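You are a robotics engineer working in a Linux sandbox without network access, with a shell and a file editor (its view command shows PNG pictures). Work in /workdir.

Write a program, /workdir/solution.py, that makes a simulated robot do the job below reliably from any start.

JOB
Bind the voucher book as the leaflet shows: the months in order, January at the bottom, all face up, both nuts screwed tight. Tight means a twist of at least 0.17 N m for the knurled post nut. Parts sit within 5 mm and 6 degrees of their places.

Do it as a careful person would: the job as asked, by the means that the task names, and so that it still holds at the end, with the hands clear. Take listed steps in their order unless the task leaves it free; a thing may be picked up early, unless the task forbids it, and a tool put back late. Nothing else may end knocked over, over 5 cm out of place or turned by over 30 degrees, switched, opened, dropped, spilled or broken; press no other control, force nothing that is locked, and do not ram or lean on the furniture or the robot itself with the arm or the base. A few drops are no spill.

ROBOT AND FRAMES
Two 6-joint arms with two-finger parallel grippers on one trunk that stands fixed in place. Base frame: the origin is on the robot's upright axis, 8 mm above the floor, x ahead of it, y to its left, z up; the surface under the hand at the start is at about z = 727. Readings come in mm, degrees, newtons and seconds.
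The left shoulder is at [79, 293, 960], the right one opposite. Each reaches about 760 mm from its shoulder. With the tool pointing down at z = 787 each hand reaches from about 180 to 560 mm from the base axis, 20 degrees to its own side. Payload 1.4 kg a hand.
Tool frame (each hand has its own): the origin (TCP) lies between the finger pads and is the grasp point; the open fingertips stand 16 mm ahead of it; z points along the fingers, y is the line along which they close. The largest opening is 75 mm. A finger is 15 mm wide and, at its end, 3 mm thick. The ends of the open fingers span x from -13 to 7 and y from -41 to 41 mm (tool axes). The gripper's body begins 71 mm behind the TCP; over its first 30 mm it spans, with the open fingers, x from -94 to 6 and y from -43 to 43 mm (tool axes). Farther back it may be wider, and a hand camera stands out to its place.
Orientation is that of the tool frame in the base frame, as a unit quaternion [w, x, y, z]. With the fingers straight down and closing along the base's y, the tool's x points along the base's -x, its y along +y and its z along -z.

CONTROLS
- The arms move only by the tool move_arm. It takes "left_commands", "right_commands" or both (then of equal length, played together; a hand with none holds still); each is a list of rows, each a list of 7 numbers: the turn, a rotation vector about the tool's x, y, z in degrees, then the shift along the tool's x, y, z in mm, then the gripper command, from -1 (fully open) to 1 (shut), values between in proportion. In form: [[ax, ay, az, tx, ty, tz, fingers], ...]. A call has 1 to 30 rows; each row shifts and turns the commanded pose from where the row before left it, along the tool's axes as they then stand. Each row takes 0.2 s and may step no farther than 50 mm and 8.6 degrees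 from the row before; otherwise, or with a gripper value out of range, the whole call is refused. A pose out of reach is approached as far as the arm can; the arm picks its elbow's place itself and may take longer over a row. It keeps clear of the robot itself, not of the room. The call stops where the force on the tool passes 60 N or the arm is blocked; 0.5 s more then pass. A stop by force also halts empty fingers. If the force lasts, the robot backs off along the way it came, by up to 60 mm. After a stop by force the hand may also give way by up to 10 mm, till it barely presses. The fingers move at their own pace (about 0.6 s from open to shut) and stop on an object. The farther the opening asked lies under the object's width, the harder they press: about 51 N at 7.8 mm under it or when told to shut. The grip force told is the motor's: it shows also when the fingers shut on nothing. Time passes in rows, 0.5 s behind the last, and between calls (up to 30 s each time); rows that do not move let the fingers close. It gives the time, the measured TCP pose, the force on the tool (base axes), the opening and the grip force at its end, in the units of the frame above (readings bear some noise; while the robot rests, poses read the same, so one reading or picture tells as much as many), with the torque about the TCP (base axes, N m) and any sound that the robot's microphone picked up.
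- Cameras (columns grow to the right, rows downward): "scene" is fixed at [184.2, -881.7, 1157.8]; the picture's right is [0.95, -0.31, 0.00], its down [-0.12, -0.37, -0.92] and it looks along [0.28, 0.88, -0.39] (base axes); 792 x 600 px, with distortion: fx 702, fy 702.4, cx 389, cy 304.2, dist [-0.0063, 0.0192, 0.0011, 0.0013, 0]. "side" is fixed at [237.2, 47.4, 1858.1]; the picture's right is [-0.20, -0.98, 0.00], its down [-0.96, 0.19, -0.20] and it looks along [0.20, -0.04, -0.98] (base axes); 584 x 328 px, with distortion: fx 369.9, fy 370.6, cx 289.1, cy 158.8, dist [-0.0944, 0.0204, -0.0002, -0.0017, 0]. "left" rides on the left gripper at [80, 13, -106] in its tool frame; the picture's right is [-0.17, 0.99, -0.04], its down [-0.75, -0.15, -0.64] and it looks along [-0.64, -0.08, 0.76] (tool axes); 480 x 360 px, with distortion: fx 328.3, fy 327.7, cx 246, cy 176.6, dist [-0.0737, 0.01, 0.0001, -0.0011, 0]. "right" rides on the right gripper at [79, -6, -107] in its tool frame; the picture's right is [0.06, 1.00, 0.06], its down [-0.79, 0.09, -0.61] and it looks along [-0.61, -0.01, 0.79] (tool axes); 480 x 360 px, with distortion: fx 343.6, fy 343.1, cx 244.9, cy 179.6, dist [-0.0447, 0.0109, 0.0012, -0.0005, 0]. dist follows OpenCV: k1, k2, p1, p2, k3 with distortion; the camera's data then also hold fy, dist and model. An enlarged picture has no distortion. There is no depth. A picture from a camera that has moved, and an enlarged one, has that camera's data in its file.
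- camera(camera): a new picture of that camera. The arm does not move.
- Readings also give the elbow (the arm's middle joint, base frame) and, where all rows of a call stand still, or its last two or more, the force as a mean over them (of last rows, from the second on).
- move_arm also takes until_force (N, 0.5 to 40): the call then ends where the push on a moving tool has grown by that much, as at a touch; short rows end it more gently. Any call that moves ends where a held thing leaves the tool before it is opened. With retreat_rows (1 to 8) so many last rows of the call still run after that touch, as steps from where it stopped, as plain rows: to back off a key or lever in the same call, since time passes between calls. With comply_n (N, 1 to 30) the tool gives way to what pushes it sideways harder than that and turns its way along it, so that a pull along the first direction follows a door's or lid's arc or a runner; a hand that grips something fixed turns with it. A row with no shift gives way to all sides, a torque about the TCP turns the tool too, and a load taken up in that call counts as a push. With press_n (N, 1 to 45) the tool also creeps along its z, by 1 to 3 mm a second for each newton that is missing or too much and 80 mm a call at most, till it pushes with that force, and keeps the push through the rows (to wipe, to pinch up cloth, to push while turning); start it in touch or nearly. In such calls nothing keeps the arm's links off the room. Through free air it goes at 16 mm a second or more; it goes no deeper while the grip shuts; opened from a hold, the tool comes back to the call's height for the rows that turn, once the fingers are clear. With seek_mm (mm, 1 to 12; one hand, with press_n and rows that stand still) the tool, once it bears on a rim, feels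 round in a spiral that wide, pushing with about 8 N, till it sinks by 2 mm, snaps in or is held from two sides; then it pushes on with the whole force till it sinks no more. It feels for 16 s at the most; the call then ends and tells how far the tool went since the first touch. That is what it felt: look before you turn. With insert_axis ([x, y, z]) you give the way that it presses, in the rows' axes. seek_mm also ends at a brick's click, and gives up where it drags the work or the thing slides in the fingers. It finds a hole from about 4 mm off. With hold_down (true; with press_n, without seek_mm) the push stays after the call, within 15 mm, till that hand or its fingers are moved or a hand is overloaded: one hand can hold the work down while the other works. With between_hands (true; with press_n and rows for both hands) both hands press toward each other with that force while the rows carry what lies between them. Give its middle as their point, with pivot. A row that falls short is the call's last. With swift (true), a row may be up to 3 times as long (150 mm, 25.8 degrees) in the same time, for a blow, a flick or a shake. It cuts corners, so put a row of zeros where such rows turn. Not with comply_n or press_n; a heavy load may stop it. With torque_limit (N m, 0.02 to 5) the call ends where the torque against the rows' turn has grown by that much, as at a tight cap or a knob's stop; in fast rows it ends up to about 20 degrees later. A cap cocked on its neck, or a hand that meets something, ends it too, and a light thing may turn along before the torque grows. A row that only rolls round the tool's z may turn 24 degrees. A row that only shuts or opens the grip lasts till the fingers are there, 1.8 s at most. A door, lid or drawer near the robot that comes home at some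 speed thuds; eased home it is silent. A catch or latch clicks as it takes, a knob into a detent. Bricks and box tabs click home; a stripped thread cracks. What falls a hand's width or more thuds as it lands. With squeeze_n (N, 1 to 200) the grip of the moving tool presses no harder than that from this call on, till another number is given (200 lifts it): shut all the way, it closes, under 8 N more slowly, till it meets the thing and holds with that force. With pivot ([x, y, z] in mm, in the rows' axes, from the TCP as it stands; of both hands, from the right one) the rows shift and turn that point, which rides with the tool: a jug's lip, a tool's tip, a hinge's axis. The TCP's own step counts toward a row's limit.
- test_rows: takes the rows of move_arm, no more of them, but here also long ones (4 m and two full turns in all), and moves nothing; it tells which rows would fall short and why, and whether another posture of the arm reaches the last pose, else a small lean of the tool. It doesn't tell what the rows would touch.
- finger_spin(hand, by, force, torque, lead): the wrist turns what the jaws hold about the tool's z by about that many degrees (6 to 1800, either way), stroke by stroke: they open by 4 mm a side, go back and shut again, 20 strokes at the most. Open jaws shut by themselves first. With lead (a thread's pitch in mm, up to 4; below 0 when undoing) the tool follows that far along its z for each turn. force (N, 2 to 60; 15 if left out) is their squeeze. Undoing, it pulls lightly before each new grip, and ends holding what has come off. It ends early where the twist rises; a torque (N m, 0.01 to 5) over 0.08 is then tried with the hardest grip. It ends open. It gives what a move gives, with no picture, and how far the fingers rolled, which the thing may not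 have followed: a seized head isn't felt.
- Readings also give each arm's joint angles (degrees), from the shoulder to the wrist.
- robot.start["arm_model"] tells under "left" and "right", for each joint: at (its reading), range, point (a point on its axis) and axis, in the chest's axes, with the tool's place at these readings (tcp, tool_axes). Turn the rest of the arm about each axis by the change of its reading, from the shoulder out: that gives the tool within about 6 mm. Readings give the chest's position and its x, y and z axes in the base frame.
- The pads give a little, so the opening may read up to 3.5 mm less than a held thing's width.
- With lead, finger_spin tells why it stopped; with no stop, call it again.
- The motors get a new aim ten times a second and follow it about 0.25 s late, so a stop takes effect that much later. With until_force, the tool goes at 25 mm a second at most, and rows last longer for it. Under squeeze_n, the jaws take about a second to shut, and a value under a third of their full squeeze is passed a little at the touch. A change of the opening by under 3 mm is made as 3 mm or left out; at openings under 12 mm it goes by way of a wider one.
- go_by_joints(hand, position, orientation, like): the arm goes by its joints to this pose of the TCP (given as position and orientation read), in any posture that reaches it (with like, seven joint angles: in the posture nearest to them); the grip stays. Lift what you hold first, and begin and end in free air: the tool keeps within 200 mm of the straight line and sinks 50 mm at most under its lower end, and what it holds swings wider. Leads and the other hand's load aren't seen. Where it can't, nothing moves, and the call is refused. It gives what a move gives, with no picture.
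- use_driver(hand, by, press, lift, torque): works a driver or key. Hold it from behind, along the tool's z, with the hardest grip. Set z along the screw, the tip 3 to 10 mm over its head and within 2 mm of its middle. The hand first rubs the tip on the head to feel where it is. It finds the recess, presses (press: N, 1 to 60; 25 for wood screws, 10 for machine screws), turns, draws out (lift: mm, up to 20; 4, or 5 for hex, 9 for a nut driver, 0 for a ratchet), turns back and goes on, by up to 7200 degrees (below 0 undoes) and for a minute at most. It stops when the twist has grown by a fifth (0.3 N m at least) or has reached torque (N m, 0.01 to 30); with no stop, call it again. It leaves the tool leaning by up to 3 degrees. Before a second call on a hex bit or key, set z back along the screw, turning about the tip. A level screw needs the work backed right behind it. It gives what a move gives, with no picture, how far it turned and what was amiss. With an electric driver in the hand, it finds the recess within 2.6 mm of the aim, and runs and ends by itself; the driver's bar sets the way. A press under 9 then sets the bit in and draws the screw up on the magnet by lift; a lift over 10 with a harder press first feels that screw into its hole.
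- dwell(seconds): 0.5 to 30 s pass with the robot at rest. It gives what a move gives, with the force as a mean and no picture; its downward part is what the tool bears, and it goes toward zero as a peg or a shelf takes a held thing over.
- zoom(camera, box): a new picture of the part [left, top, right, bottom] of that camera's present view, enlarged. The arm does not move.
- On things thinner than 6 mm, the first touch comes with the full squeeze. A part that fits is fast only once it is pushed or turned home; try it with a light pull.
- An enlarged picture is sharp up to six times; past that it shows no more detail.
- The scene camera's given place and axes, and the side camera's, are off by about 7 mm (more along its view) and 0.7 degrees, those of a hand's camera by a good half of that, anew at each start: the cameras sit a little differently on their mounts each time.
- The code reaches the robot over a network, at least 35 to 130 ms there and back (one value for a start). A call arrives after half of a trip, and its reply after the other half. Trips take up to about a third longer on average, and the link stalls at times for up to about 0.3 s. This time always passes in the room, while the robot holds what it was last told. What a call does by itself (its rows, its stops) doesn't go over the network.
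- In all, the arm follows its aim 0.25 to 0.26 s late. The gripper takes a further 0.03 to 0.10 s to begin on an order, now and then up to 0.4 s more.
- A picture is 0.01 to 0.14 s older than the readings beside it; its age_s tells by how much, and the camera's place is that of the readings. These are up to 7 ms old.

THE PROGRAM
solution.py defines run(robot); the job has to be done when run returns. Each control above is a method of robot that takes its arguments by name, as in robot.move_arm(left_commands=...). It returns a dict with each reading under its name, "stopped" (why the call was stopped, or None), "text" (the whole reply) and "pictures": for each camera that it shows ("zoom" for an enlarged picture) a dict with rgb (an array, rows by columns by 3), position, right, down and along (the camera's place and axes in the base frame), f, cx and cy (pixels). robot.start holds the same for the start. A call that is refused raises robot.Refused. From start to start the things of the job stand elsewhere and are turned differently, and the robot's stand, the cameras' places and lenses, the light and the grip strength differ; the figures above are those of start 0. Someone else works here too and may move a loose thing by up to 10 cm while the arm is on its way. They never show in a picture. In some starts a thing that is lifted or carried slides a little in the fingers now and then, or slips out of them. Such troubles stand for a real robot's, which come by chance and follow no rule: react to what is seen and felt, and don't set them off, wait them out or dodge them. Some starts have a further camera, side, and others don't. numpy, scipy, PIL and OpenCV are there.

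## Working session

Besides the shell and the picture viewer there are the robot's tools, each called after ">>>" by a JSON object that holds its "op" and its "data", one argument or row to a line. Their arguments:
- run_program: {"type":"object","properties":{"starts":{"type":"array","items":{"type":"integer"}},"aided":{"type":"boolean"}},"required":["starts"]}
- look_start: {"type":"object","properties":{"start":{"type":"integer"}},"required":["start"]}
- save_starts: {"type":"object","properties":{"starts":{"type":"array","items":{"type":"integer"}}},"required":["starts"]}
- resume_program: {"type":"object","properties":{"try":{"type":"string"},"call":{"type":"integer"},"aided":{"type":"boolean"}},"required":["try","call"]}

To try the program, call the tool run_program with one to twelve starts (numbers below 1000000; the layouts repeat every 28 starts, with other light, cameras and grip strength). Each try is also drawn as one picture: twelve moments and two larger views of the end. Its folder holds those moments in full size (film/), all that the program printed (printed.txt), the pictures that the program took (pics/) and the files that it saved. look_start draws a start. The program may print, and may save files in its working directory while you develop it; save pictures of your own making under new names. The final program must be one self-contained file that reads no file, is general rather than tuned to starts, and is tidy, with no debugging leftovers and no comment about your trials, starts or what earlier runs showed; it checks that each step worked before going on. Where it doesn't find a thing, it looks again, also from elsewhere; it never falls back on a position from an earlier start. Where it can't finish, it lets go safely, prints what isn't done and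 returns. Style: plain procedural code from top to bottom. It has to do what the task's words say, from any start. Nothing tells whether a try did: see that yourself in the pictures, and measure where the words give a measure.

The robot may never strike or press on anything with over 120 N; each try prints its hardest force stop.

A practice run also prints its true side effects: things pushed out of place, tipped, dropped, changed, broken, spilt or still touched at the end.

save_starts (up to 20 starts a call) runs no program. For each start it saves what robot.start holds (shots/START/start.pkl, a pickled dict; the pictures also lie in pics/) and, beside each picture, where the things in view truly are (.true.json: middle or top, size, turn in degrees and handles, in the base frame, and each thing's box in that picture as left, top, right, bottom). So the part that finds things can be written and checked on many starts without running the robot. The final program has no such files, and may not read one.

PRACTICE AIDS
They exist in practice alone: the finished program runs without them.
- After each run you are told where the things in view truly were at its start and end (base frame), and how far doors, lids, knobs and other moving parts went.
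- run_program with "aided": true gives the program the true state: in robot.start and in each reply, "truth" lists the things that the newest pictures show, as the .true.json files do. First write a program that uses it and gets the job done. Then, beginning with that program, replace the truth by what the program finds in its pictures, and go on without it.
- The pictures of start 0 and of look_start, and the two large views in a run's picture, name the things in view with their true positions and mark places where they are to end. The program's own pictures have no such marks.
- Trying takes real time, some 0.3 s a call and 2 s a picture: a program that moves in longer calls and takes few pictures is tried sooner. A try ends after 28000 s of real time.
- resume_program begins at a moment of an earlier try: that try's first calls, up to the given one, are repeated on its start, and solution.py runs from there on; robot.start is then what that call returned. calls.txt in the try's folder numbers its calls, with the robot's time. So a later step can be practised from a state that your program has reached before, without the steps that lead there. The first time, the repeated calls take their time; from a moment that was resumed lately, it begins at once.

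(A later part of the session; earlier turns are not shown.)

>>> {"op": "run_program", "data": {
  "starts": [9,16,28,35,46,42,29,31,36,33]
}}

```text
start 9: the program ran to its end; ended at 1463 s after 920 calls; force stops 0; side effects: none; picture: runs/049_start9/film.png
truly, at the start (base frame, mm): voucher book back middle [514.0, 120.0, 797.0], turned -69.0 degrees; january receipt bundle middle [585.0, -68.0, 741.0], turned -87.0 degrees; february receipt bundle middle [664.0, 489.0, 741.0], turned -91.0 degrees; march receipt bundle middle [471.0, -252.0, 741.0], turned -80.0 degrees; april receipt bundle middle [535.0, 290.0, 741.0], turned -97.0 degrees; may receipt bundle middle [748.0, -226.0, 741.0], turned -65.0 degrees; june receipt bundle middle [315.0, 420.0, 741.0], turned -83.0 degrees; july receipt bundle middle [411.0, -61.0, 741.0], turned -113.0 degrees; august receipt bundle middle [661.0, 303.0, 741.0], turned -89.0 degrees; september receipt bundle middle [431.0, 294.0, 741.0], turned -92.0 degrees; october receipt bundle middle [618.0, -271.0, 741.0], turned -69.0 degrees; november receipt bundle middle [445.0, 466.0, 741.0], turned -81.0 degrees; december receipt bundle middle [684.0, -57.0, 741.0], turned -81.0 degrees; voucher book cover middle [623.0, 115.0, 751.0], turned 120.0 degrees; clamp bar middle [676.0, 158.0, 753.0], turned 114.0 degrees; knurled post nut middle [409.0, 189.0, 744.0], turned -109.0 degrees
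truly, at the end (base frame, mm): voucher book back middle [324.0, 234.0, 797.0], turned -107.0 degrees; january receipt bundle middle [326.0, 235.0, 748.0], turned -107.0 degrees; february receipt bundle middle [328.0, 235.0, 755.0], turned -107.0 degrees; march receipt bundle middle [329.0, 233.0, 763.0], turned -107.0 degrees; april receipt bundle middle [326.0, 236.0, 771.0], turned -107.0 degrees; may receipt bundle middle [328.0, 236.0, 779.0], turned -107.0 degrees; june receipt bundle middle [328.0, 232.0, 787.0], turned -107.0 degrees; july receipt bundle middle [327.0, 236.0, 794.0], turned -107.0 degrees; august receipt bundle middle [328.0, 236.0, 802.0], turned -107.0 degrees; september receipt bundle middle [327.0, 233.0, 810.0], turned -107.0 degrees; october receipt bundle middle [326.0, 236.0, 818.0], turned -107.0 degrees; november receipt bundle middle [328.0, 236.0, 825.0], turned -107.0 degrees; december receipt bundle middle [327.0, 233.0, 833.0], turned -107.0 degrees; voucher book cover middle [325.0, 236.0, 839.0], turned -107.0 degrees; clamp bar middle [341.0, 232.0, 845.0], turned 73.0 degrees; knurled post nut middle [330.0, 194.0, 855.0], turned 172.0 degrees
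The book is bound and both nuts are tight.

start 16: the program ran to its end; ended at 2045 s after 1190 calls; force stops 0; side effects: none; picture: runs/049_start16/film.png
truly, at the start (base frame, mm): voucher book back middle [516.0, -92.0, 791.0], turned -94.0 degrees; january receipt bundle middle [481.0, -271.0, 734.0], turned -100.0 degrees; february receipt bundle middle [784.0, 162.0, 734.0], turned -100.0 degrees; march receipt bundle middle [257.0, -397.0, 734.0], turned -96.0 degrees; april receipt bundle middle [572.0, 98.0, 734.0], turned -116.0 degrees; may receipt bundle middle [538.0, -490.0, 734.0], turned -111.0 degrees; june receipt bundle middle [404.0, 309.0, 734.0], turned -73.0 degrees; july receipt bundle middle [339.0, -236.0, 734.0], turned -91.0 degrees; august receipt bundle middle [670.0, 80.0, 734.0], turned -104.0 degrees; september receipt bundle middle [401.0, 111.0, 734.0], turned -109.0 degrees; october receipt bundle middle [365.0, -449.0, 734.0], turned -125.0 degrees; november receipt bundle middle [542.0, 287.0, 734.0], turned -105.0 degrees; december receipt bundle middle [616.0, -239.0, 734.0], turned -113.0 degrees; voucher book cover middle [614.0, -65.0, 744.0], turned -102.0 degrees; clamp bar middle [681.0, -68.0, 746.0], turned -95.0 degrees; knurled post nut middle [449.0, -73.0, 737.0], turned -125.0 degrees
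truly, at the end (base frame, mm): voucher book back middle [337.0, 160.0, 791.0], turned -137.0 degrees; january receipt bundle middle [339.0, 161.0, 741.0], turned -137.0 degrees; february receipt bundle middle [340.0, 161.0, 749.0], turned -136.0 degrees; march receipt bundle middle [339.0, 158.0, 757.0], turned -136.0 degrees; april receipt bundle middle [339.0, 161.0, 764.0], turned -136.0 degrees; may receipt bundle middle [340.0, 160.0, 772.0], turned -137.0 degrees; june receipt bundle middle [339.0, 158.0, 780.0], turned -137.0 degrees; july receipt bundle middle [338.0, 161.0, 788.0], turned -137.0 degrees; august receipt bundle middle [340.0, 160.0, 796.0], turned -137.0 degrees; september receipt bundle middle [339.0, 158.0, 803.0], turned -137.0 degrees; october receipt bundle middle [337.0, 161.0, 811.0], turned -137.0 degrees; november receipt bundle middle [339.0, 161.0, 819.0], turned -137.0 degrees; december receipt bundle middle [339.0, 157.0, 827.0], turned -137.0 degrees; voucher book cover middle [338.0, 161.0, 833.0], turned -137.0 degrees; clamp bar middle [350.0, 149.0, 838.0], turned -137.0 degrees; knurled post nut middle [322.0, 122.0, 849.0], turned -120.0 degrees
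The book is bound and both nuts are tight.

start 28: the program ran to its end; ended at 1727 s after 1060 calls; force stops 0; side effects: none; picture: runs/049_start28/film.png
truly, at the start (base frame, mm): voucher book back middle [532.0, 39.0, 789.0], turned -81.0 degrees; january receipt bundle middle [549.0, -152.0, 731.0], turned -89.0 degrees; february receipt bundle middle [784.0, 309.0, 731.0], turned -117.0 degrees; march receipt bundle middle [374.0, -357.0, 731.0], turned -118.0 degrees; april receipt bundle middle [525.0, 247.0, 731.0], turned -89.0 degrees; may receipt bundle middle [635.0, -344.0, 731.0], turned -99.0 degrees; june receipt bundle middle [460.0, 419.0, 731.0], turned -87.0 degrees; july receipt bundle middle [333.0, -126.0, 731.0], turned -65.0 degrees; august receipt bundle middle [661.0, 198.0, 731.0], turned -92.0 degrees; september receipt bundle middle [392.0, 225.0, 731.0], turned -82.0 degrees; october receipt bundle middle [515.0, -381.0, 731.0], turned -122.0 degrees; november receipt bundle middle [652.0, 400.0, 731.0], turned -86.0 degrees; december receipt bundle middle [656.0, -147.0, 731.0], turned -88.0 degrees; voucher book cover middle [644.0, 3.0, 741.0], turned 98.0 degrees; clamp bar middle [711.0, 19.0, 743.0], turned -85.0 degrees; knurled post nut middle [400.0, 37.0, 734.0], turned -120.0 degrees
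truly, at the end (base frame, mm): voucher book back middle [302.0, 85.0, 789.0], turned -144.0 degrees; january receipt bundle middle [301.0, 87.0, 738.0], turned -144.0 degrees; february receipt bundle middle [303.0, 86.0, 746.0], turned -144.0 degrees; march receipt bundle middle [304.0, 84.0, 754.0], turned -144.0 degrees; april receipt bundle middle [300.0, 86.0, 762.0], turned -144.0 degrees; may receipt bundle middle [303.0, 86.0, 770.0], turned -144.0 degrees; june receipt bundle middle [303.0, 84.0, 778.0], turned -144.0 degrees; july receipt bundle middle [301.0, 86.0, 786.0], turned -144.0 degrees; august receipt bundle middle [303.0, 86.0, 794.0], turned -144.0 degrees; september receipt bundle middle [303.0, 84.0, 802.0], turned -144.0 degrees; october receipt bundle middle [300.0, 86.0, 810.0], turned -144.0 degrees; november receipt bundle middle [303.0, 86.0, 818.0], turned -144.0 degrees; december receipt bundle middle [302.0, 84.0, 826.0], turned -144.0 degrees; voucher book cover middle [303.0, 85.0, 832.0], turned -144.0 degrees; clamp bar middle [314.0, 71.0, 838.0], turned -144.0 degrees; knurled post nut middle [347.0, 95.0, 849.0], turned -70.0 degrees
The book is bound and both nuts are tight.

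start 35: the program ran to its end; ended at 1775 s after 1188 calls; force stops 1, the hardest at 69 N; side effects: book october is still touched; picture: runs/049_start35/film.png
truly, at the start (base frame, mm): voucher book back middle [535.0, 57.0, 791.0], turned -82.0 degrees; january receipt bundle middle [569.0, -100.0, 734.0], turned -85.0 degrees; february receipt bundle middle [709.0, 413.0, 734.0], turned -69.0 degrees; march receipt bundle middle [420.0, -309.0, 734.0], turned -111.0 degrees; april receipt bundle middle [536.0, 267.0, 734.0], turned -83.0 degrees; may receipt bundle middle [682.0, -269.0, 734.0], turned -57.0 degrees; june receipt bundle middle [379.0, 456.0, 734.0], turned -62.0 degrees; july receipt bundle middle [427.0, -116.0, 734.0], turned -73.0 degrees; august receipt bundle middle [623.0, 295.0, 734.0], turned -83.0 degrees; september receipt bundle middle [399.0, 272.0, 734.0], turned -93.0 degrees; october receipt bundle middle [577.0, -302.0, 734.0], turned -81.0 degrees; november receipt bundle middle [536.0, 465.0, 734.0], turned -91.0 degrees; december receipt bundle middle [681.0, -89.0, 734.0], turned -84.0 degrees; voucher book cover middle [632.0, 103.0, 744.0], turned 90.0 degrees; clamp bar middle [692.0, 102.0, 746.0], turned -92.0 degrees; knurled post nut middle [397.0, 13.0, 737.0], turned -75.0 degrees
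truly, at the end (base frame, mm): voucher book back middle [212.0, 67.0, 791.0], turned -115.0 degrees; january receipt bundle middle [214.0, 68.0, 741.0], turned -115.0 degrees; february receipt bundle middle [216.0, 67.0, 749.0], turned -115.0 degrees; march receipt bundle middle [216.0, 65.0, 757.0], turned -115.0 degrees; april receipt bundle middle [215.0, 68.0, 765.0], turned -115.0 degrees; may receipt bundle middle [216.0, 68.0, 772.0], turned -115.0 degrees; june receipt bundle middle [216.0, 65.0, 780.0], turned -115.0 degrees; july receipt bundle middle [215.0, 68.0, 788.0], turned -115.0 degrees; august receipt bundle middle [215.0, 68.0, 796.0], turned -116.0 degrees; september receipt bundle middle [215.0, 64.0, 804.0], turned -115.0 degrees; october receipt bundle middle [214.0, 67.0, 812.0], turned -114.0 degrees; november receipt bundle middle [216.0, 68.0, 819.0], turned -115.0 degrees; december receipt bundle middle [216.0, 66.0, 827.0], turned -115.0 degrees; voucher book cover middle [214.0, 70.0, 833.0], turned -115.0 degrees; clamp bar middle [229.0, 62.0, 839.0], turned -115.0 degrees; knurled post nut middle [213.0, 26.0, 850.0], turned -57.0 degrees
The book is bound and both nuts are tight.

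start 46: the program ran to its end; ended at 1612 s after 987 calls; force stops 0; side effects: none; picture: runs/049_start46/film.png
truly, at the start (base frame, mm): voucher book back middle [517.0, 27.0, 795.0], turned -89.0 degrees; january receipt bundle middle [549.0, -156.0, 735.0], turned -90.0 degrees; february receipt bundle middle [691.0, 407.0, 735.0], turned -112.0 degrees; march receipt bundle middle [340.0, -207.0, 735.0], turned -95.0 degrees; april receipt bundle middle [540.0, 219.0, 735.0], turned -90.0 degrees; may receipt bundle middle [588.0, -345.0, 735.0], turned -80.0 degrees; june receipt bundle middle [410.0, 417.0, 735.0], turned -115.0 degrees; july receipt bundle middle [451.0, -171.0, 735.0], turned -84.0 degrees; august receipt bundle middle [651.0, 197.0, 735.0], turned -89.0 degrees; september receipt bundle middle [421.0, 169.0, 735.0], turned -82.0 degrees; october receipt bundle middle [473.0, -343.0, 735.0], turned -78.0 degrees; november receipt bundle middle [551.0, 417.0, 735.0], turned -85.0 degrees; december receipt bundle middle [654.0, -157.0, 735.0], turned -84.0 degrees; voucher book cover middle [617.0, 24.0, 744.0], turned -90.0 degrees; clamp bar middle [686.0, 38.0, 746.0], turned 102.0 degrees; knurled post nut middle [403.0, 38.0, 738.0], turned -91.0 degrees
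truly, at the end (base frame, mm): voucher book back middle [321.0, 239.0, 795.0], turned -105.0 degrees; january receipt bundle middle [324.0, 241.0, 742.0], turned -105.0 degrees; february receipt bundle middle [325.0, 239.0, 750.0], turned -105.0 degrees; march receipt bundle middle [325.0, 238.0, 759.0], turned -105.0 degrees; april receipt bundle middle [326.0, 242.0, 767.0], turned -105.0 degrees; may receipt bundle middle [325.0, 240.0, 775.0], turned -105.0 degrees; june receipt bundle middle [325.0, 237.0, 784.0], turned -105.0 degrees; july receipt bundle middle [325.0, 242.0, 792.0], turned -106.0 degrees; august receipt bundle middle [324.0, 240.0, 801.0], turned -105.0 degrees; september receipt bundle middle [325.0, 237.0, 809.0], turned -105.0 degrees; october receipt bundle middle [326.0, 241.0, 817.0], turned -105.0 degrees; november receipt bundle middle [325.0, 240.0, 826.0], turned -105.0 degrees; december receipt bundle middle [326.0, 238.0, 834.0], turned -105.0 degrees; voucher book cover middle [321.0, 242.0, 840.0], turned -105.0 degrees; clamp bar middle [340.0, 236.0, 847.0], turned 75.0 degrees; knurled post nut middle [351.0, 277.0, 858.0], turned -77.0 degrees
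The book is bound and both nuts are tight.

start 42: the program ran to its end; ended at 1605 s after 969 calls; force stops 0; side effects: none; picture: runs/049_start42/film.png
truly, at the start (base frame, mm): voucher book back middle [519.0, 96.0, 790.0], turned -86.0 degrees; january receipt bundle middle [582.0, -70.0, 735.0], turned -85.0 degrees; february receipt bundle middle [676.0, 498.0, 735.0], turned -76.0 degrees; march receipt bundle middle [407.0, -272.0, 735.0], turned -48.0 degrees; april receipt bundle middle [532.0, 301.0, 735.0], turned -83.0 degrees; may receipt bundle middle [712.0, -253.0, 735.0], turned -100.0 degrees; june receipt bundle middle [319.0, 451.0, 735.0], turned -108.0 degrees; july receipt bundle middle [379.0, -77.0, 735.0], turned -114.0 degrees; august receipt bundle middle [627.0, 321.0, 735.0], turned -87.0 degrees; september receipt bundle middle [422.0, 288.0, 735.0], turned -104.0 degrees; october receipt bundle middle [612.0, -277.0, 735.0], turned -82.0 degrees; november receipt bundle middle [520.0, 516.0, 735.0], turned -95.0 degrees; december receipt bundle middle [674.0, -91.0, 735.0], turned -82.0 degrees; voucher book cover middle [607.0, 149.0, 744.0], turned 103.0 degrees; clamp bar middle [677.0, 156.0, 746.0], turned -82.0 degrees; knurled post nut middle [415.0, 109.0, 738.0], turned -73.0 degrees
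truly, at the end (base frame, mm): voucher book back middle [324.0, 145.0, 790.0], turned -121.0 degrees; january receipt bundle middle [325.0, 146.0, 742.0], turned -122.0 degrees; february receipt bundle middle [327.0, 146.0, 749.0], turned -122.0 degrees; march receipt bundle middle [327.0, 144.0, 757.0], turned -121.0 degrees; april receipt bundle middle [325.0, 146.0, 765.0], turned -121.0 degrees; may receipt bundle middle [327.0, 146.0, 772.0], turned -121.0 degrees; june receipt bundle middle [326.0, 144.0, 780.0], turned -121.0 degrees; july receipt bundle middle [325.0, 146.0, 788.0], turned -121.0 degrees; august receipt bundle middle [326.0, 145.0, 795.0], turned -121.0 degrees; september receipt bundle middle [327.0, 144.0, 803.0], turned -121.0 degrees; october receipt bundle middle [325.0, 146.0, 810.0], turned -121.0 degrees; november receipt bundle middle [327.0, 146.0, 818.0], turned -121.0 degrees; december receipt bundle middle [327.0, 144.0, 826.0], turned -121.0 degrees; voucher book cover middle [326.0, 147.0, 831.0], turned -121.0 degrees; clamp bar middle [340.0, 137.0, 837.0], turned -121.0 degrees; knurled post nut middle [360.0, 171.0, 848.0], turned -22.0 degrees
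The book is bound and both nuts are tight.

start 29: the program ran to its end; ended at 2251 s after 1581 calls; force stops 0; side effects: none; picture: runs/049_start29/film.png
truly, at the start (base frame, mm): voucher book back middle [502.0, 35.0, 793.0], turned -94.0 degrees; january receipt bundle middle [533.0, -154.0, 738.0], turned -98.0 degrees; february receipt bundle middle [728.0, 327.0, 738.0], turned -80.0 degrees; march receipt bundle middle [355.0, -328.0, 738.0], turned -104.0 degrees; april receipt bundle middle [506.0, 204.0, 738.0], turned -95.0 degrees; may receipt bundle middle [681.0, -341.0, 738.0], turned -92.0 degrees; june receipt bundle middle [391.0, 409.0, 738.0], turned -82.0 degrees; july receipt bundle middle [364.0, -155.0, 738.0], turned -120.0 degrees; august receipt bundle middle [635.0, 264.0, 738.0], turned -88.0 degrees; september receipt bundle middle [387.0, 150.0, 738.0], turned -71.0 degrees; october receipt bundle middle [537.0, -350.0, 738.0], turned -118.0 degrees; november receipt bundle middle [572.0, 439.0, 738.0], turned -96.0 degrees; december receipt bundle middle [632.0, -151.0, 738.0], turned -73.0 degrees; voucher book cover middle [602.0, 45.0, 747.0], turned -97.0 degrees; clamp bar middle [663.0, 38.0, 749.0], turned -99.0 degrees; knurled post nut middle [426.0, 35.0, 741.0], turned -114.0 degrees
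truly, at the end (base frame, mm): voucher book back middle [234.0, 75.0, 764.0], turned -84.0 degrees; january receipt bundle middle [282.0, 79.0, 768.0], turned -84.0 degrees; february receipt bundle middle [275.0, 78.0, 766.0], turned -84.0 degrees; march receipt bundle middle [267.0, 78.0, 765.0], turned -84.0 degrees; april receipt bundle middle [259.0, 78.0, 765.0], turned -84.0 degrees; may receipt bundle middle [252.0, 77.0, 764.0], turned -84.0 degrees; june receipt bundle middle [245.0, 76.0, 764.0], turned -84.0 degrees; july receipt bundle middle [237.0, 76.0, 763.0], turned -84.0 degrees; august receipt bundle middle [229.0, 75.0, 762.0], turned -84.0 degrees; september receipt bundle middle [222.0, 74.0, 762.0], turned -84.0 degrees; october receipt bundle middle [214.0, 74.0, 761.0], turned -84.0 degrees; november receipt bundle middle [207.0, 73.0, 761.0], turned -84.0 degrees; december receipt bundle middle [199.0, 72.0, 761.0], turned -84.0 degrees; voucher book cover middle [193.0, 74.0, 761.0], turned -84.0 degrees; clamp bar middle [187.0, 73.0, 776.0], turned -84.0 degrees; knurled post nut middle [173.0, 109.0, 776.0], turned 108.0 degrees
Not done: not bound are second nut. Last mishap: the arm can't go that way.

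start 31: the program ran to its end; ended at 1331 s after 783 calls; force stops 16, the hardest at 111 N; side effects: none; picture: runs/049_start31/film.png
truly, at the start (base frame, mm): voucher book back middle [466.0, 157.0, 789.0], turned -87.0 degrees; january receipt bundle middle [553.0, -8.0, 732.0], turned -65.0 degrees; february receipt bundle middle [525.0, 536.0, 732.0], turned -76.0 degrees; march receipt bundle middle [427.0, -203.0, 732.0], turned -92.0 degrees; april receipt bundle middle [395.0, 336.0, 732.0], turned -78.0 degrees; may receipt bundle middle [739.0, -163.0, 732.0], turned -62.0 degrees; june receipt bundle middle [289.0, 509.0, 732.0], turned -62.0 degrees; july receipt bundle middle [406.0, 1.0, 732.0], turned -75.0 degrees; august receipt bundle middle [534.0, 357.0, 732.0], turned -90.0 degrees; september receipt bundle middle [259.0, 232.0, 732.0], turned -63.0 degrees; october receipt bundle middle [573.0, -225.0, 732.0], turned -109.0 degrees; november receipt bundle middle [386.0, 540.0, 732.0], turned -82.0 degrees; december receipt bundle middle [655.0, 20.0, 732.0], turned -88.0 degrees; voucher book cover middle [564.0, 187.0, 742.0], turned 78.0 degrees; clamp bar middle [624.0, 171.0, 744.0], turned -102.0 degrees; knurled post nut middle [399.0, 148.0, 735.0], turned -66.0 degrees
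truly, at the end (base frame, mm): voucher book back middle [288.0, 18.0, 789.0], turned -125.0 degrees; january receipt bundle middle [287.0, 20.0, 739.0], turned -125.0 degrees; february receipt bundle middle [289.0, 22.0, 747.0], turned -125.0 degrees; march receipt bundle middle [290.0, 19.0, 755.0], turned -125.0 degrees; april receipt bundle middle [286.0, 21.0, 763.0], turned -125.0 degrees; may receipt bundle middle [290.0, 21.0, 770.0], turned -125.0 degrees; june receipt bundle middle [290.0, 20.0, 778.0], turned -125.0 degrees; july receipt bundle middle [287.0, 21.0, 786.0], turned -125.0 degrees; august receipt bundle middle [291.0, 21.0, 794.0], turned -125.0 degrees; september receipt bundle middle [289.0, 19.0, 801.0], turned -125.0 degrees; october receipt bundle middle [288.0, 21.0, 809.0], turned -125.0 degrees; november receipt bundle middle [290.0, 20.0, 817.0], turned -125.0 degrees; december receipt bundle middle [289.0, 18.0, 825.0], turned -125.0 degrees; voucher book cover middle [290.0, 20.0, 831.0], turned -125.0 degrees; clamp bar middle [687.0, 136.0, 736.0], turned -102.0 degrees; knurled post nut middle [399.0, 148.0, 735.0], turned -66.0 degrees
Not done: not bound are bar, first nut, second nut. Last mishap: stopped in row 7 (left hand): the arm was blocked (hand on something outside); the commanded pose is now the measured one.

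start 36: the program ran to its end; ended at 1676 s after 1005 calls; force stops 0; side effects: none; picture: runs/049_start36/film.png
truly, at the start (base frame, mm): voucher book back middle [483.0, 30.0, 806.0], turned -86.0 degrees; january receipt bundle middle [526.0, -161.0, 745.0], turned -91.0 degrees; february receipt bundle middle [738.0, 376.0, 745.0], turned -65.0 degrees; march receipt bundle middle [307.0, -323.0, 745.0], turned -62.0 degrees; april receipt bundle middle [519.0, 211.0, 745.0], turned -92.0 degrees; may receipt bundle middle [638.0, -341.0, 745.0], turned -65.0 degrees; june receipt bundle middle [359.0, 398.0, 745.0], turned -95.0 degrees; july receipt bundle middle [388.0, -159.0, 745.0], turned -85.0 degrees; august receipt bundle middle [650.0, 213.0, 745.0], turned -103.0 degrees; september receipt bundle middle [387.0, 219.0, 745.0], turned -107.0 degrees; october receipt bundle middle [480.0, -373.0, 745.0], turned -97.0 degrees; november receipt bundle middle [514.0, 419.0, 745.0], turned -74.0 degrees; december receipt bundle middle [637.0, -141.0, 745.0], turned -96.0 degrees; voucher book cover middle [589.0, 22.0, 754.0], turned 87.0 degrees; clamp bar middle [654.0, 20.0, 756.0], turned -96.0 degrees; knurled post nut middle [374.0, 21.0, 748.0], turned -88.0 degrees
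truly, at the end (base frame, mm): voucher book back middle [308.0, 52.0, 806.0], turned -114.0 degrees; january receipt bundle middle [312.0, 53.0, 752.0], turned -114.0 degrees; february receipt bundle middle [313.0, 53.0, 761.0], turned -114.0 degrees; march receipt bundle middle [313.0, 49.0, 769.0], turned -113.0 degrees; april receipt bundle middle [311.0, 53.0, 778.0], turned -113.0 degrees; may receipt bundle middle [312.0, 53.0, 786.0], turned -113.0 degrees; june receipt bundle middle [312.0, 50.0, 794.0], turned -113.0 degrees; july receipt bundle middle [312.0, 53.0, 803.0], turned -114.0 degrees; august receipt bundle middle [312.0, 53.0, 811.0], turned -114.0 degrees; september receipt bundle middle [313.0, 50.0, 819.0], turned -113.0 degrees; october receipt bundle middle [311.0, 54.0, 828.0], turned -114.0 degrees; november receipt bundle middle [312.0, 53.0, 836.0], turned -113.0 degrees; december receipt bundle middle [312.0, 50.0, 845.0], turned -114.0 degrees; voucher book cover middle [309.0, 54.0, 851.0], turned -114.0 degrees; clamp bar middle [327.0, 46.0, 857.0], turned -114.0 degrees; knurled post nut middle [310.0, 9.0, 869.0], turned 9.0 degrees
The book is bound and both nuts are tight.

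start 33: the program ran to its end; ended at 1442 s after 890 calls; force stops 0; side effects: none; picture: runs/049_start33/film.png
truly, at the start (base frame, mm): voucher book back middle [467.0, 197.0, 803.0], turned -85.0 degrees; january receipt bundle middle [557.0, 25.0, 746.0], turned -74.0 degrees; february receipt bundle middle [509.0, 590.0, 746.0], turned -74.0 degrees; march receipt bundle middle [484.0, -212.0, 746.0], turned -92.0 degrees; april receipt bundle middle [480.0, 417.0, 746.0], turned -75.0 degrees; may receipt bundle middle [731.0, -124.0, 746.0], turned -61.0 degrees; june receipt bundle middle [313.0, 536.0, 746.0], turned -84.0 degrees; july receipt bundle middle [380.0, -21.0, 746.0], turned -61.0 degrees; august receipt bundle middle [583.0, 366.0, 746.0], turned -77.0 degrees; september receipt bundle middle [292.0, 307.0, 746.0], turned -44.0 degrees; october receipt bundle middle [618.0, -162.0, 746.0], turned -99.0 degrees; november receipt bundle middle [415.0, 586.0, 746.0], turned -76.0 degrees; december receipt bundle middle [654.0, 29.0, 746.0], turned -73.0 degrees; voucher book cover middle [584.0, 182.0, 755.0], turned -84.0 degrees; clamp bar middle [655.0, 199.0, 753.0], turned 84.0 degrees; knurled post nut middle [369.0, 211.0, 749.0], turned -88.0 degrees
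truly, at the end (base frame, mm): voucher book back middle [306.0, 114.0, 803.0], turned -130.0 degrees; january receipt bundle middle [304.0, 117.0, 753.0], turned -131.0 degrees; february receipt bundle middle [307.0, 117.0, 760.0], turned -131.0 degrees; march receipt bundle middle [307.0, 115.0, 768.0], turned -131.0 degrees; april receipt bundle middle [303.0, 117.0, 776.0], turned -130.0 degrees; may receipt bundle middle [306.0, 117.0, 784.0], turned -130.0 degrees; june receipt bundle middle [307.0, 115.0, 792.0], turned -130.0 degrees; july receipt bundle middle [303.0, 115.0, 800.0], turned -130.0 degrees; august receipt bundle middle [306.0, 116.0, 808.0], turned -130.0 degrees; september receipt bundle middle [306.0, 114.0, 815.0], turned -130.0 degrees; october receipt bundle middle [303.0, 116.0, 823.0], turned -130.0 degrees; november receipt bundle middle [306.0, 116.0, 831.0], turned -130.0 degrees; december receipt bundle middle [306.0, 114.0, 839.0], turned -130.0 degrees; voucher book cover middle [307.0, 114.0, 845.0], turned -130.0 degrees; clamp bar middle [321.0, 104.0, 851.0], turned 50.0 degrees; knurled post nut middle [295.0, 74.0, 862.0], turned 158.0 degrees
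The book is bound and both nuts are tight.
```

```bash
cd /workdir; for d in runs/049_start*; do echo "== $d"; grep -E '^(MISHAP|TWIST)' $d/log.txt | cut -c1-130 | uniq -c; grep '^STEP' $d/log.txt | grep -v bind | uniq -c | tr -s ' ' | tr '\n' ';'; echo; done
```

```text
== runs/049_start16
      1 MISHAP stopped in row 7 (right hand): the held thing left the tool; the commanded pose is now the measured one
      1 MISHAP August wasn't where it had been
      1 MISHAP the fingers missed cover
      1 MISHAP cover sits badly in the fingers
      1 MISHAP the fingers missed first nut
      1 TWIST 0.59 14
      1 TWIST 0.49 14
      1 TWIST 0.48 21
 1 STEP back carry left; 1 STEP January carry right; 7 STEP February push left; 1 STEP February carry left; 1 STEP March carry right; 1 STEP April carry right; 1 STEP May carry right; 1 STEP July carry right; 1 STEP August push left; 1 STEP August carry right; 1 STEP September carry left; 1 STEP October carry right; 1 STEP November carry left; 1 STEP December carry right; 1 STEP cover push right; 2 STEP cover carry right; 1 STEP bar push right; 1 STEP bar carry right;
== runs/049_start28
      1 MISHAP back slipped
      1 MISHAP July slipped
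      1 MISHAP stopped in row 3 (left hand): the held thing left the tool; the commanded pose is now the measured one
      1 TWIST 0.63 21
      1 TWIST 0.63 14
      1 TWIST 0.69 7
 2 STEP back carry left; 1 STEP January carry right; 2 STEP February push left; 1 STEP February drag left; 2 STEP February carry left; 1 STEP March carry right; 2 STEP May push right; 1 STEP May carry right; 1 STEP July carry right; 2 STEP August push left; 1 STEP August carry left; 1 STEP October carry right; 2 STEP November push left; 1 STEP November carry left; 2 STEP December push right; 1 STEP December carry right; 1 STEP cover push left; 1 STEP cover carry left; 1 STEP bar push left; 3 STEP bar carry left;
== runs/049_start29
      1 MISHAP stopped in row 2 (right hand): the held thing left the tool; the commanded pose is now the measured one
      2 MISHAP stopped in row 3 (right hand): the held thing left the tool; the commanded pose is now the measured one
      1 TWIST 0.33 119
      1 TWIST 0.32 119
      1 TWIST 0.41 119
      1 MISHAP the nut isn't between the fingers
      1 TWIST 0.22 119
      1 TWIST 0.29 119
      1 TWIST 0.37 119
      1 TWIST 0.2 119
      1 TWIST 0.56 14
      1 MISHAP the book isn't to be seen
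     25 MISHAP the arm can't go that way
 1 STEP back carry left; 1 STEP January carry right; 2 STEP February push left; 1 STEP February carry left; 3 STEP March carry right; 3 STEP May push right; 1 STEP May carry right; 2 STEP August push left; 1 STEP September carry left; 2 STEP October carry right; 1 STEP November carry left; 1 STEP December push right; 1 STEP December drag left; 1 STEP December carry right; 1 STEP cover push left; 1 STEP cover carry left; 1 STEP bar push left; 1 STEP bar carry left;
== runs/049_start31
      1 MISHAP stopped in row 8 (left hand): the held thing left the tool; the commanded pose is now the measured one
      1 MISHAP bar wasn't where it had been
      1 MISHAP stopped in row 24 (left hand): the force on the tool passed its limit at 68 N (the readings are from after the stop); the c
      1 MISHAP stopped in row 8 (left hand): the force on the tool passed its limit at 76 N (the readings are from after the stop); the co
      1 MISHAP stopped in row 4 (left hand): the force on the tool passed its limit at 86 N (the readings are from after the stop); the co
      1 MISHAP stopped in row 4 (left hand): the force on the tool passed its limit at 89 N (the readings are from after the stop); the co
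      1 MISHAP stopped in row 4 (left hand): the force on the tool passed its limit at 73 N (the readings are from after the stop); the co
      2 MISHAP stopped in row 4 (left hand): the force on the tool passed its limit at 96 N (the readings are from after the stop); the co
      1 MISHAP stopped in row 3 (left hand): the force on the tool passed its limit at 87 N (the readings are from after the stop); the co
      1 MISHAP stopped in row 3 (left hand): the force on the tool passed its limit at 72 N (the readings are from after the stop); the co
      1 MISHAP stopped in row 3 (left hand): the force on the tool passed its limit at 73 N (the readings are from after the stop); the co
      1 MISHAP stopped in row 3 (left hand): the force on the tool passed its limit at 83 N (the readings are from after the stop); the co
      1 MISHAP stopped in row 3 (left hand): the force on the tool passed its limit at 111 N (the readings are from after the stop); the c
      1 MISHAP stopped in row 4 (left hand): the force on the tool passed its limit at 72 N (the readings are from after the stop); the co
      1 MISHAP stopped in row 3 (left hand): the force on the tool passed its limit at 108 N (the readings are from after the stop); the c
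      1 MISHAP stopped in row 4 (left hand): the force on the tool passed its limit at 89 N (the readings are from after the stop); the co
      1 MISHAP stopped in row 4 (left hand): the force on the tool passed its limit at 85 N (the readings are from after the stop); the co
      3 MISHAP stopped in row 5 (left hand): the arm was blocked (hand on something outside); the commanded pose is now the measured one
      3 MISHAP stopped in row 6 (left hand): the arm was blocked (hand on something outside); the commanded pose is now the measured one
      2 MISHAP stopped in row 7 (left hand): the arm was blocked (hand on something outside); the commanded pose is now the measured one
 1 STEP back carry left; 1 STEP January carry left; 1 STEP February carry left; 1 STEP March carry right; 3 STEP May push right; 1 STEP May carry right; 1 STEP July carry left; 1 STEP September carry left; 1 STEP October carry right; 1 STEP December push left; 1 STEP December carry left; 1 STEP cover carry left; 1 STEP bar push left;
== runs/049_start33
      1 TWIST 0.51 42
      1 TWIST 0.64 35
      1 TWIST 0.6 21
 1 STEP back carry left; 1 STEP January carry left; 1 STEP February carry left; 1 STEP March carry right; 2 STEP May push right; 1 STEP May carry right; 1 STEP July carry right; 1 STEP August carry left; 1 STEP September carry left; 1 STEP October push right; 1 STEP October carry right; 1 STEP November carry left; 1 STEP December push left; 1 STEP December carry left; 1 STEP bar push left; 1 STEP bar carry left;
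== runs/049_start35
      1 MISHAP stopped in row 2 (left hand): the force on the tool passed its limit at 69 N (the readings are from after the stop); the co
      1 TWIST 0.41 119
      1 TWIST 0.37 119
      1 TWIST 0.48 56
      1 MISHAP the nut isn't between the fingers
      1 TWIST 0.37 119
      1 TWIST 0.4 119
      1 TWIST 0.47 91
      1 TWIST 0.63 119
 1 STEP back carry left; 1 STEP January drag left; 1 STEP January carry right; 4 STEP February push left; 1 STEP February carry left; 1 STEP March carry right; 2 STEP May push right; 1 STEP May carry right; 1 STEP July carry right; 2 STEP August push left; 1 STEP October carry right; 1 STEP November carry left; 2 STEP December push right; 1 STEP December carry right; 1 STEP cover push left; 1 STEP cover carry left; 1 STEP bar push left;
== runs/049_start36
      1 TWIST 0.82 28
      1 TWIST 0.76 21
      1 TWIST 0.9 7
 1 STEP back carry left; 1 STEP January carry right; 3 STEP February push left; 1 STEP February carry left; 1 STEP March carry left; 1 STEP May carry right; 1 STEP July carry right; 3 STEP August push left; 1 STEP August carry left; 1 STEP October carry right; 1 STEP December push right; 1 STEP December carry right; 1 STEP first nut carry left; 1 STEP cover push left; 1 STEP cover carry left; 1 STEP bar push left; 1 STEP bar carry right; 1 STEP second nut carry left;
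== runs/049_start42
      1 TWIST 0.47 14
      1 MISHAP the fingers missed second nut
      1 TWIST 0.52 21
      1 TWIST 0.82 7
 1 STEP back carry left; 1 STEP January carry right; 3 STEP February push left; 2 STEP February carry left; 1 STEP March carry right; 1 STEP May push right; 1 STEP May carry right; 1 STEP August push left; 1 STEP August carry left; 1 STEP October push right; 1 STEP October carry right; 1 STEP November carry left; 2 STEP December push right; 1 STEP December carry right; 1 STEP cover carry left; 1 STEP bar push left;
== runs/049_start46
      1 MISHAP stopped in row 3 (right hand): the held thing left the tool; the commanded pose is now the measured one
      2 MISHAP the fingers missed September
      1 TWIST 0.55 42
      1 MISHAP stopped in row 3 (left hand): the held thing left the tool; the commanded pose is now the measured one
      1 TWIST 0.53 56
      1 TWIST 0.46 7
 1 STEP back carry left; 1 STEP January carry right; 1 STEP February push left; 1 STEP February carry left; 1 STEP March carry right; 1 STEP May carry right; 2 STEP July carry right; 2 STEP August push left; 3 STEP September carry left; 1 STEP October carry right; 1 STEP November carry left; 2 STEP December push right; 1 STEP December carry right; 1 STEP cover push left; 1 STEP bar push left; 1 STEP bar carry left;
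== runs/049_start9
      1 TWIST 0.55 14
      1 TWIST 0.58 14
      1 TWIST 0.48 7
 1 STEP back carry left; 1 STEP January push right; 1 STEP January carry right; 1 STEP February push left; 1 STEP February carry left; 1 STEP March carry right; 1 STEP May push right; 1 STEP May drag right; 1 STEP May carry right; 2 STEP August push left; 1 STEP August carry left; 1 STEP October push right; 1 STEP October carry right; 2 STEP December push right; 1 STEP December carry right; 1 STEP cover carry left; 1 STEP bar push left; 1 STEP bar carry left;
```

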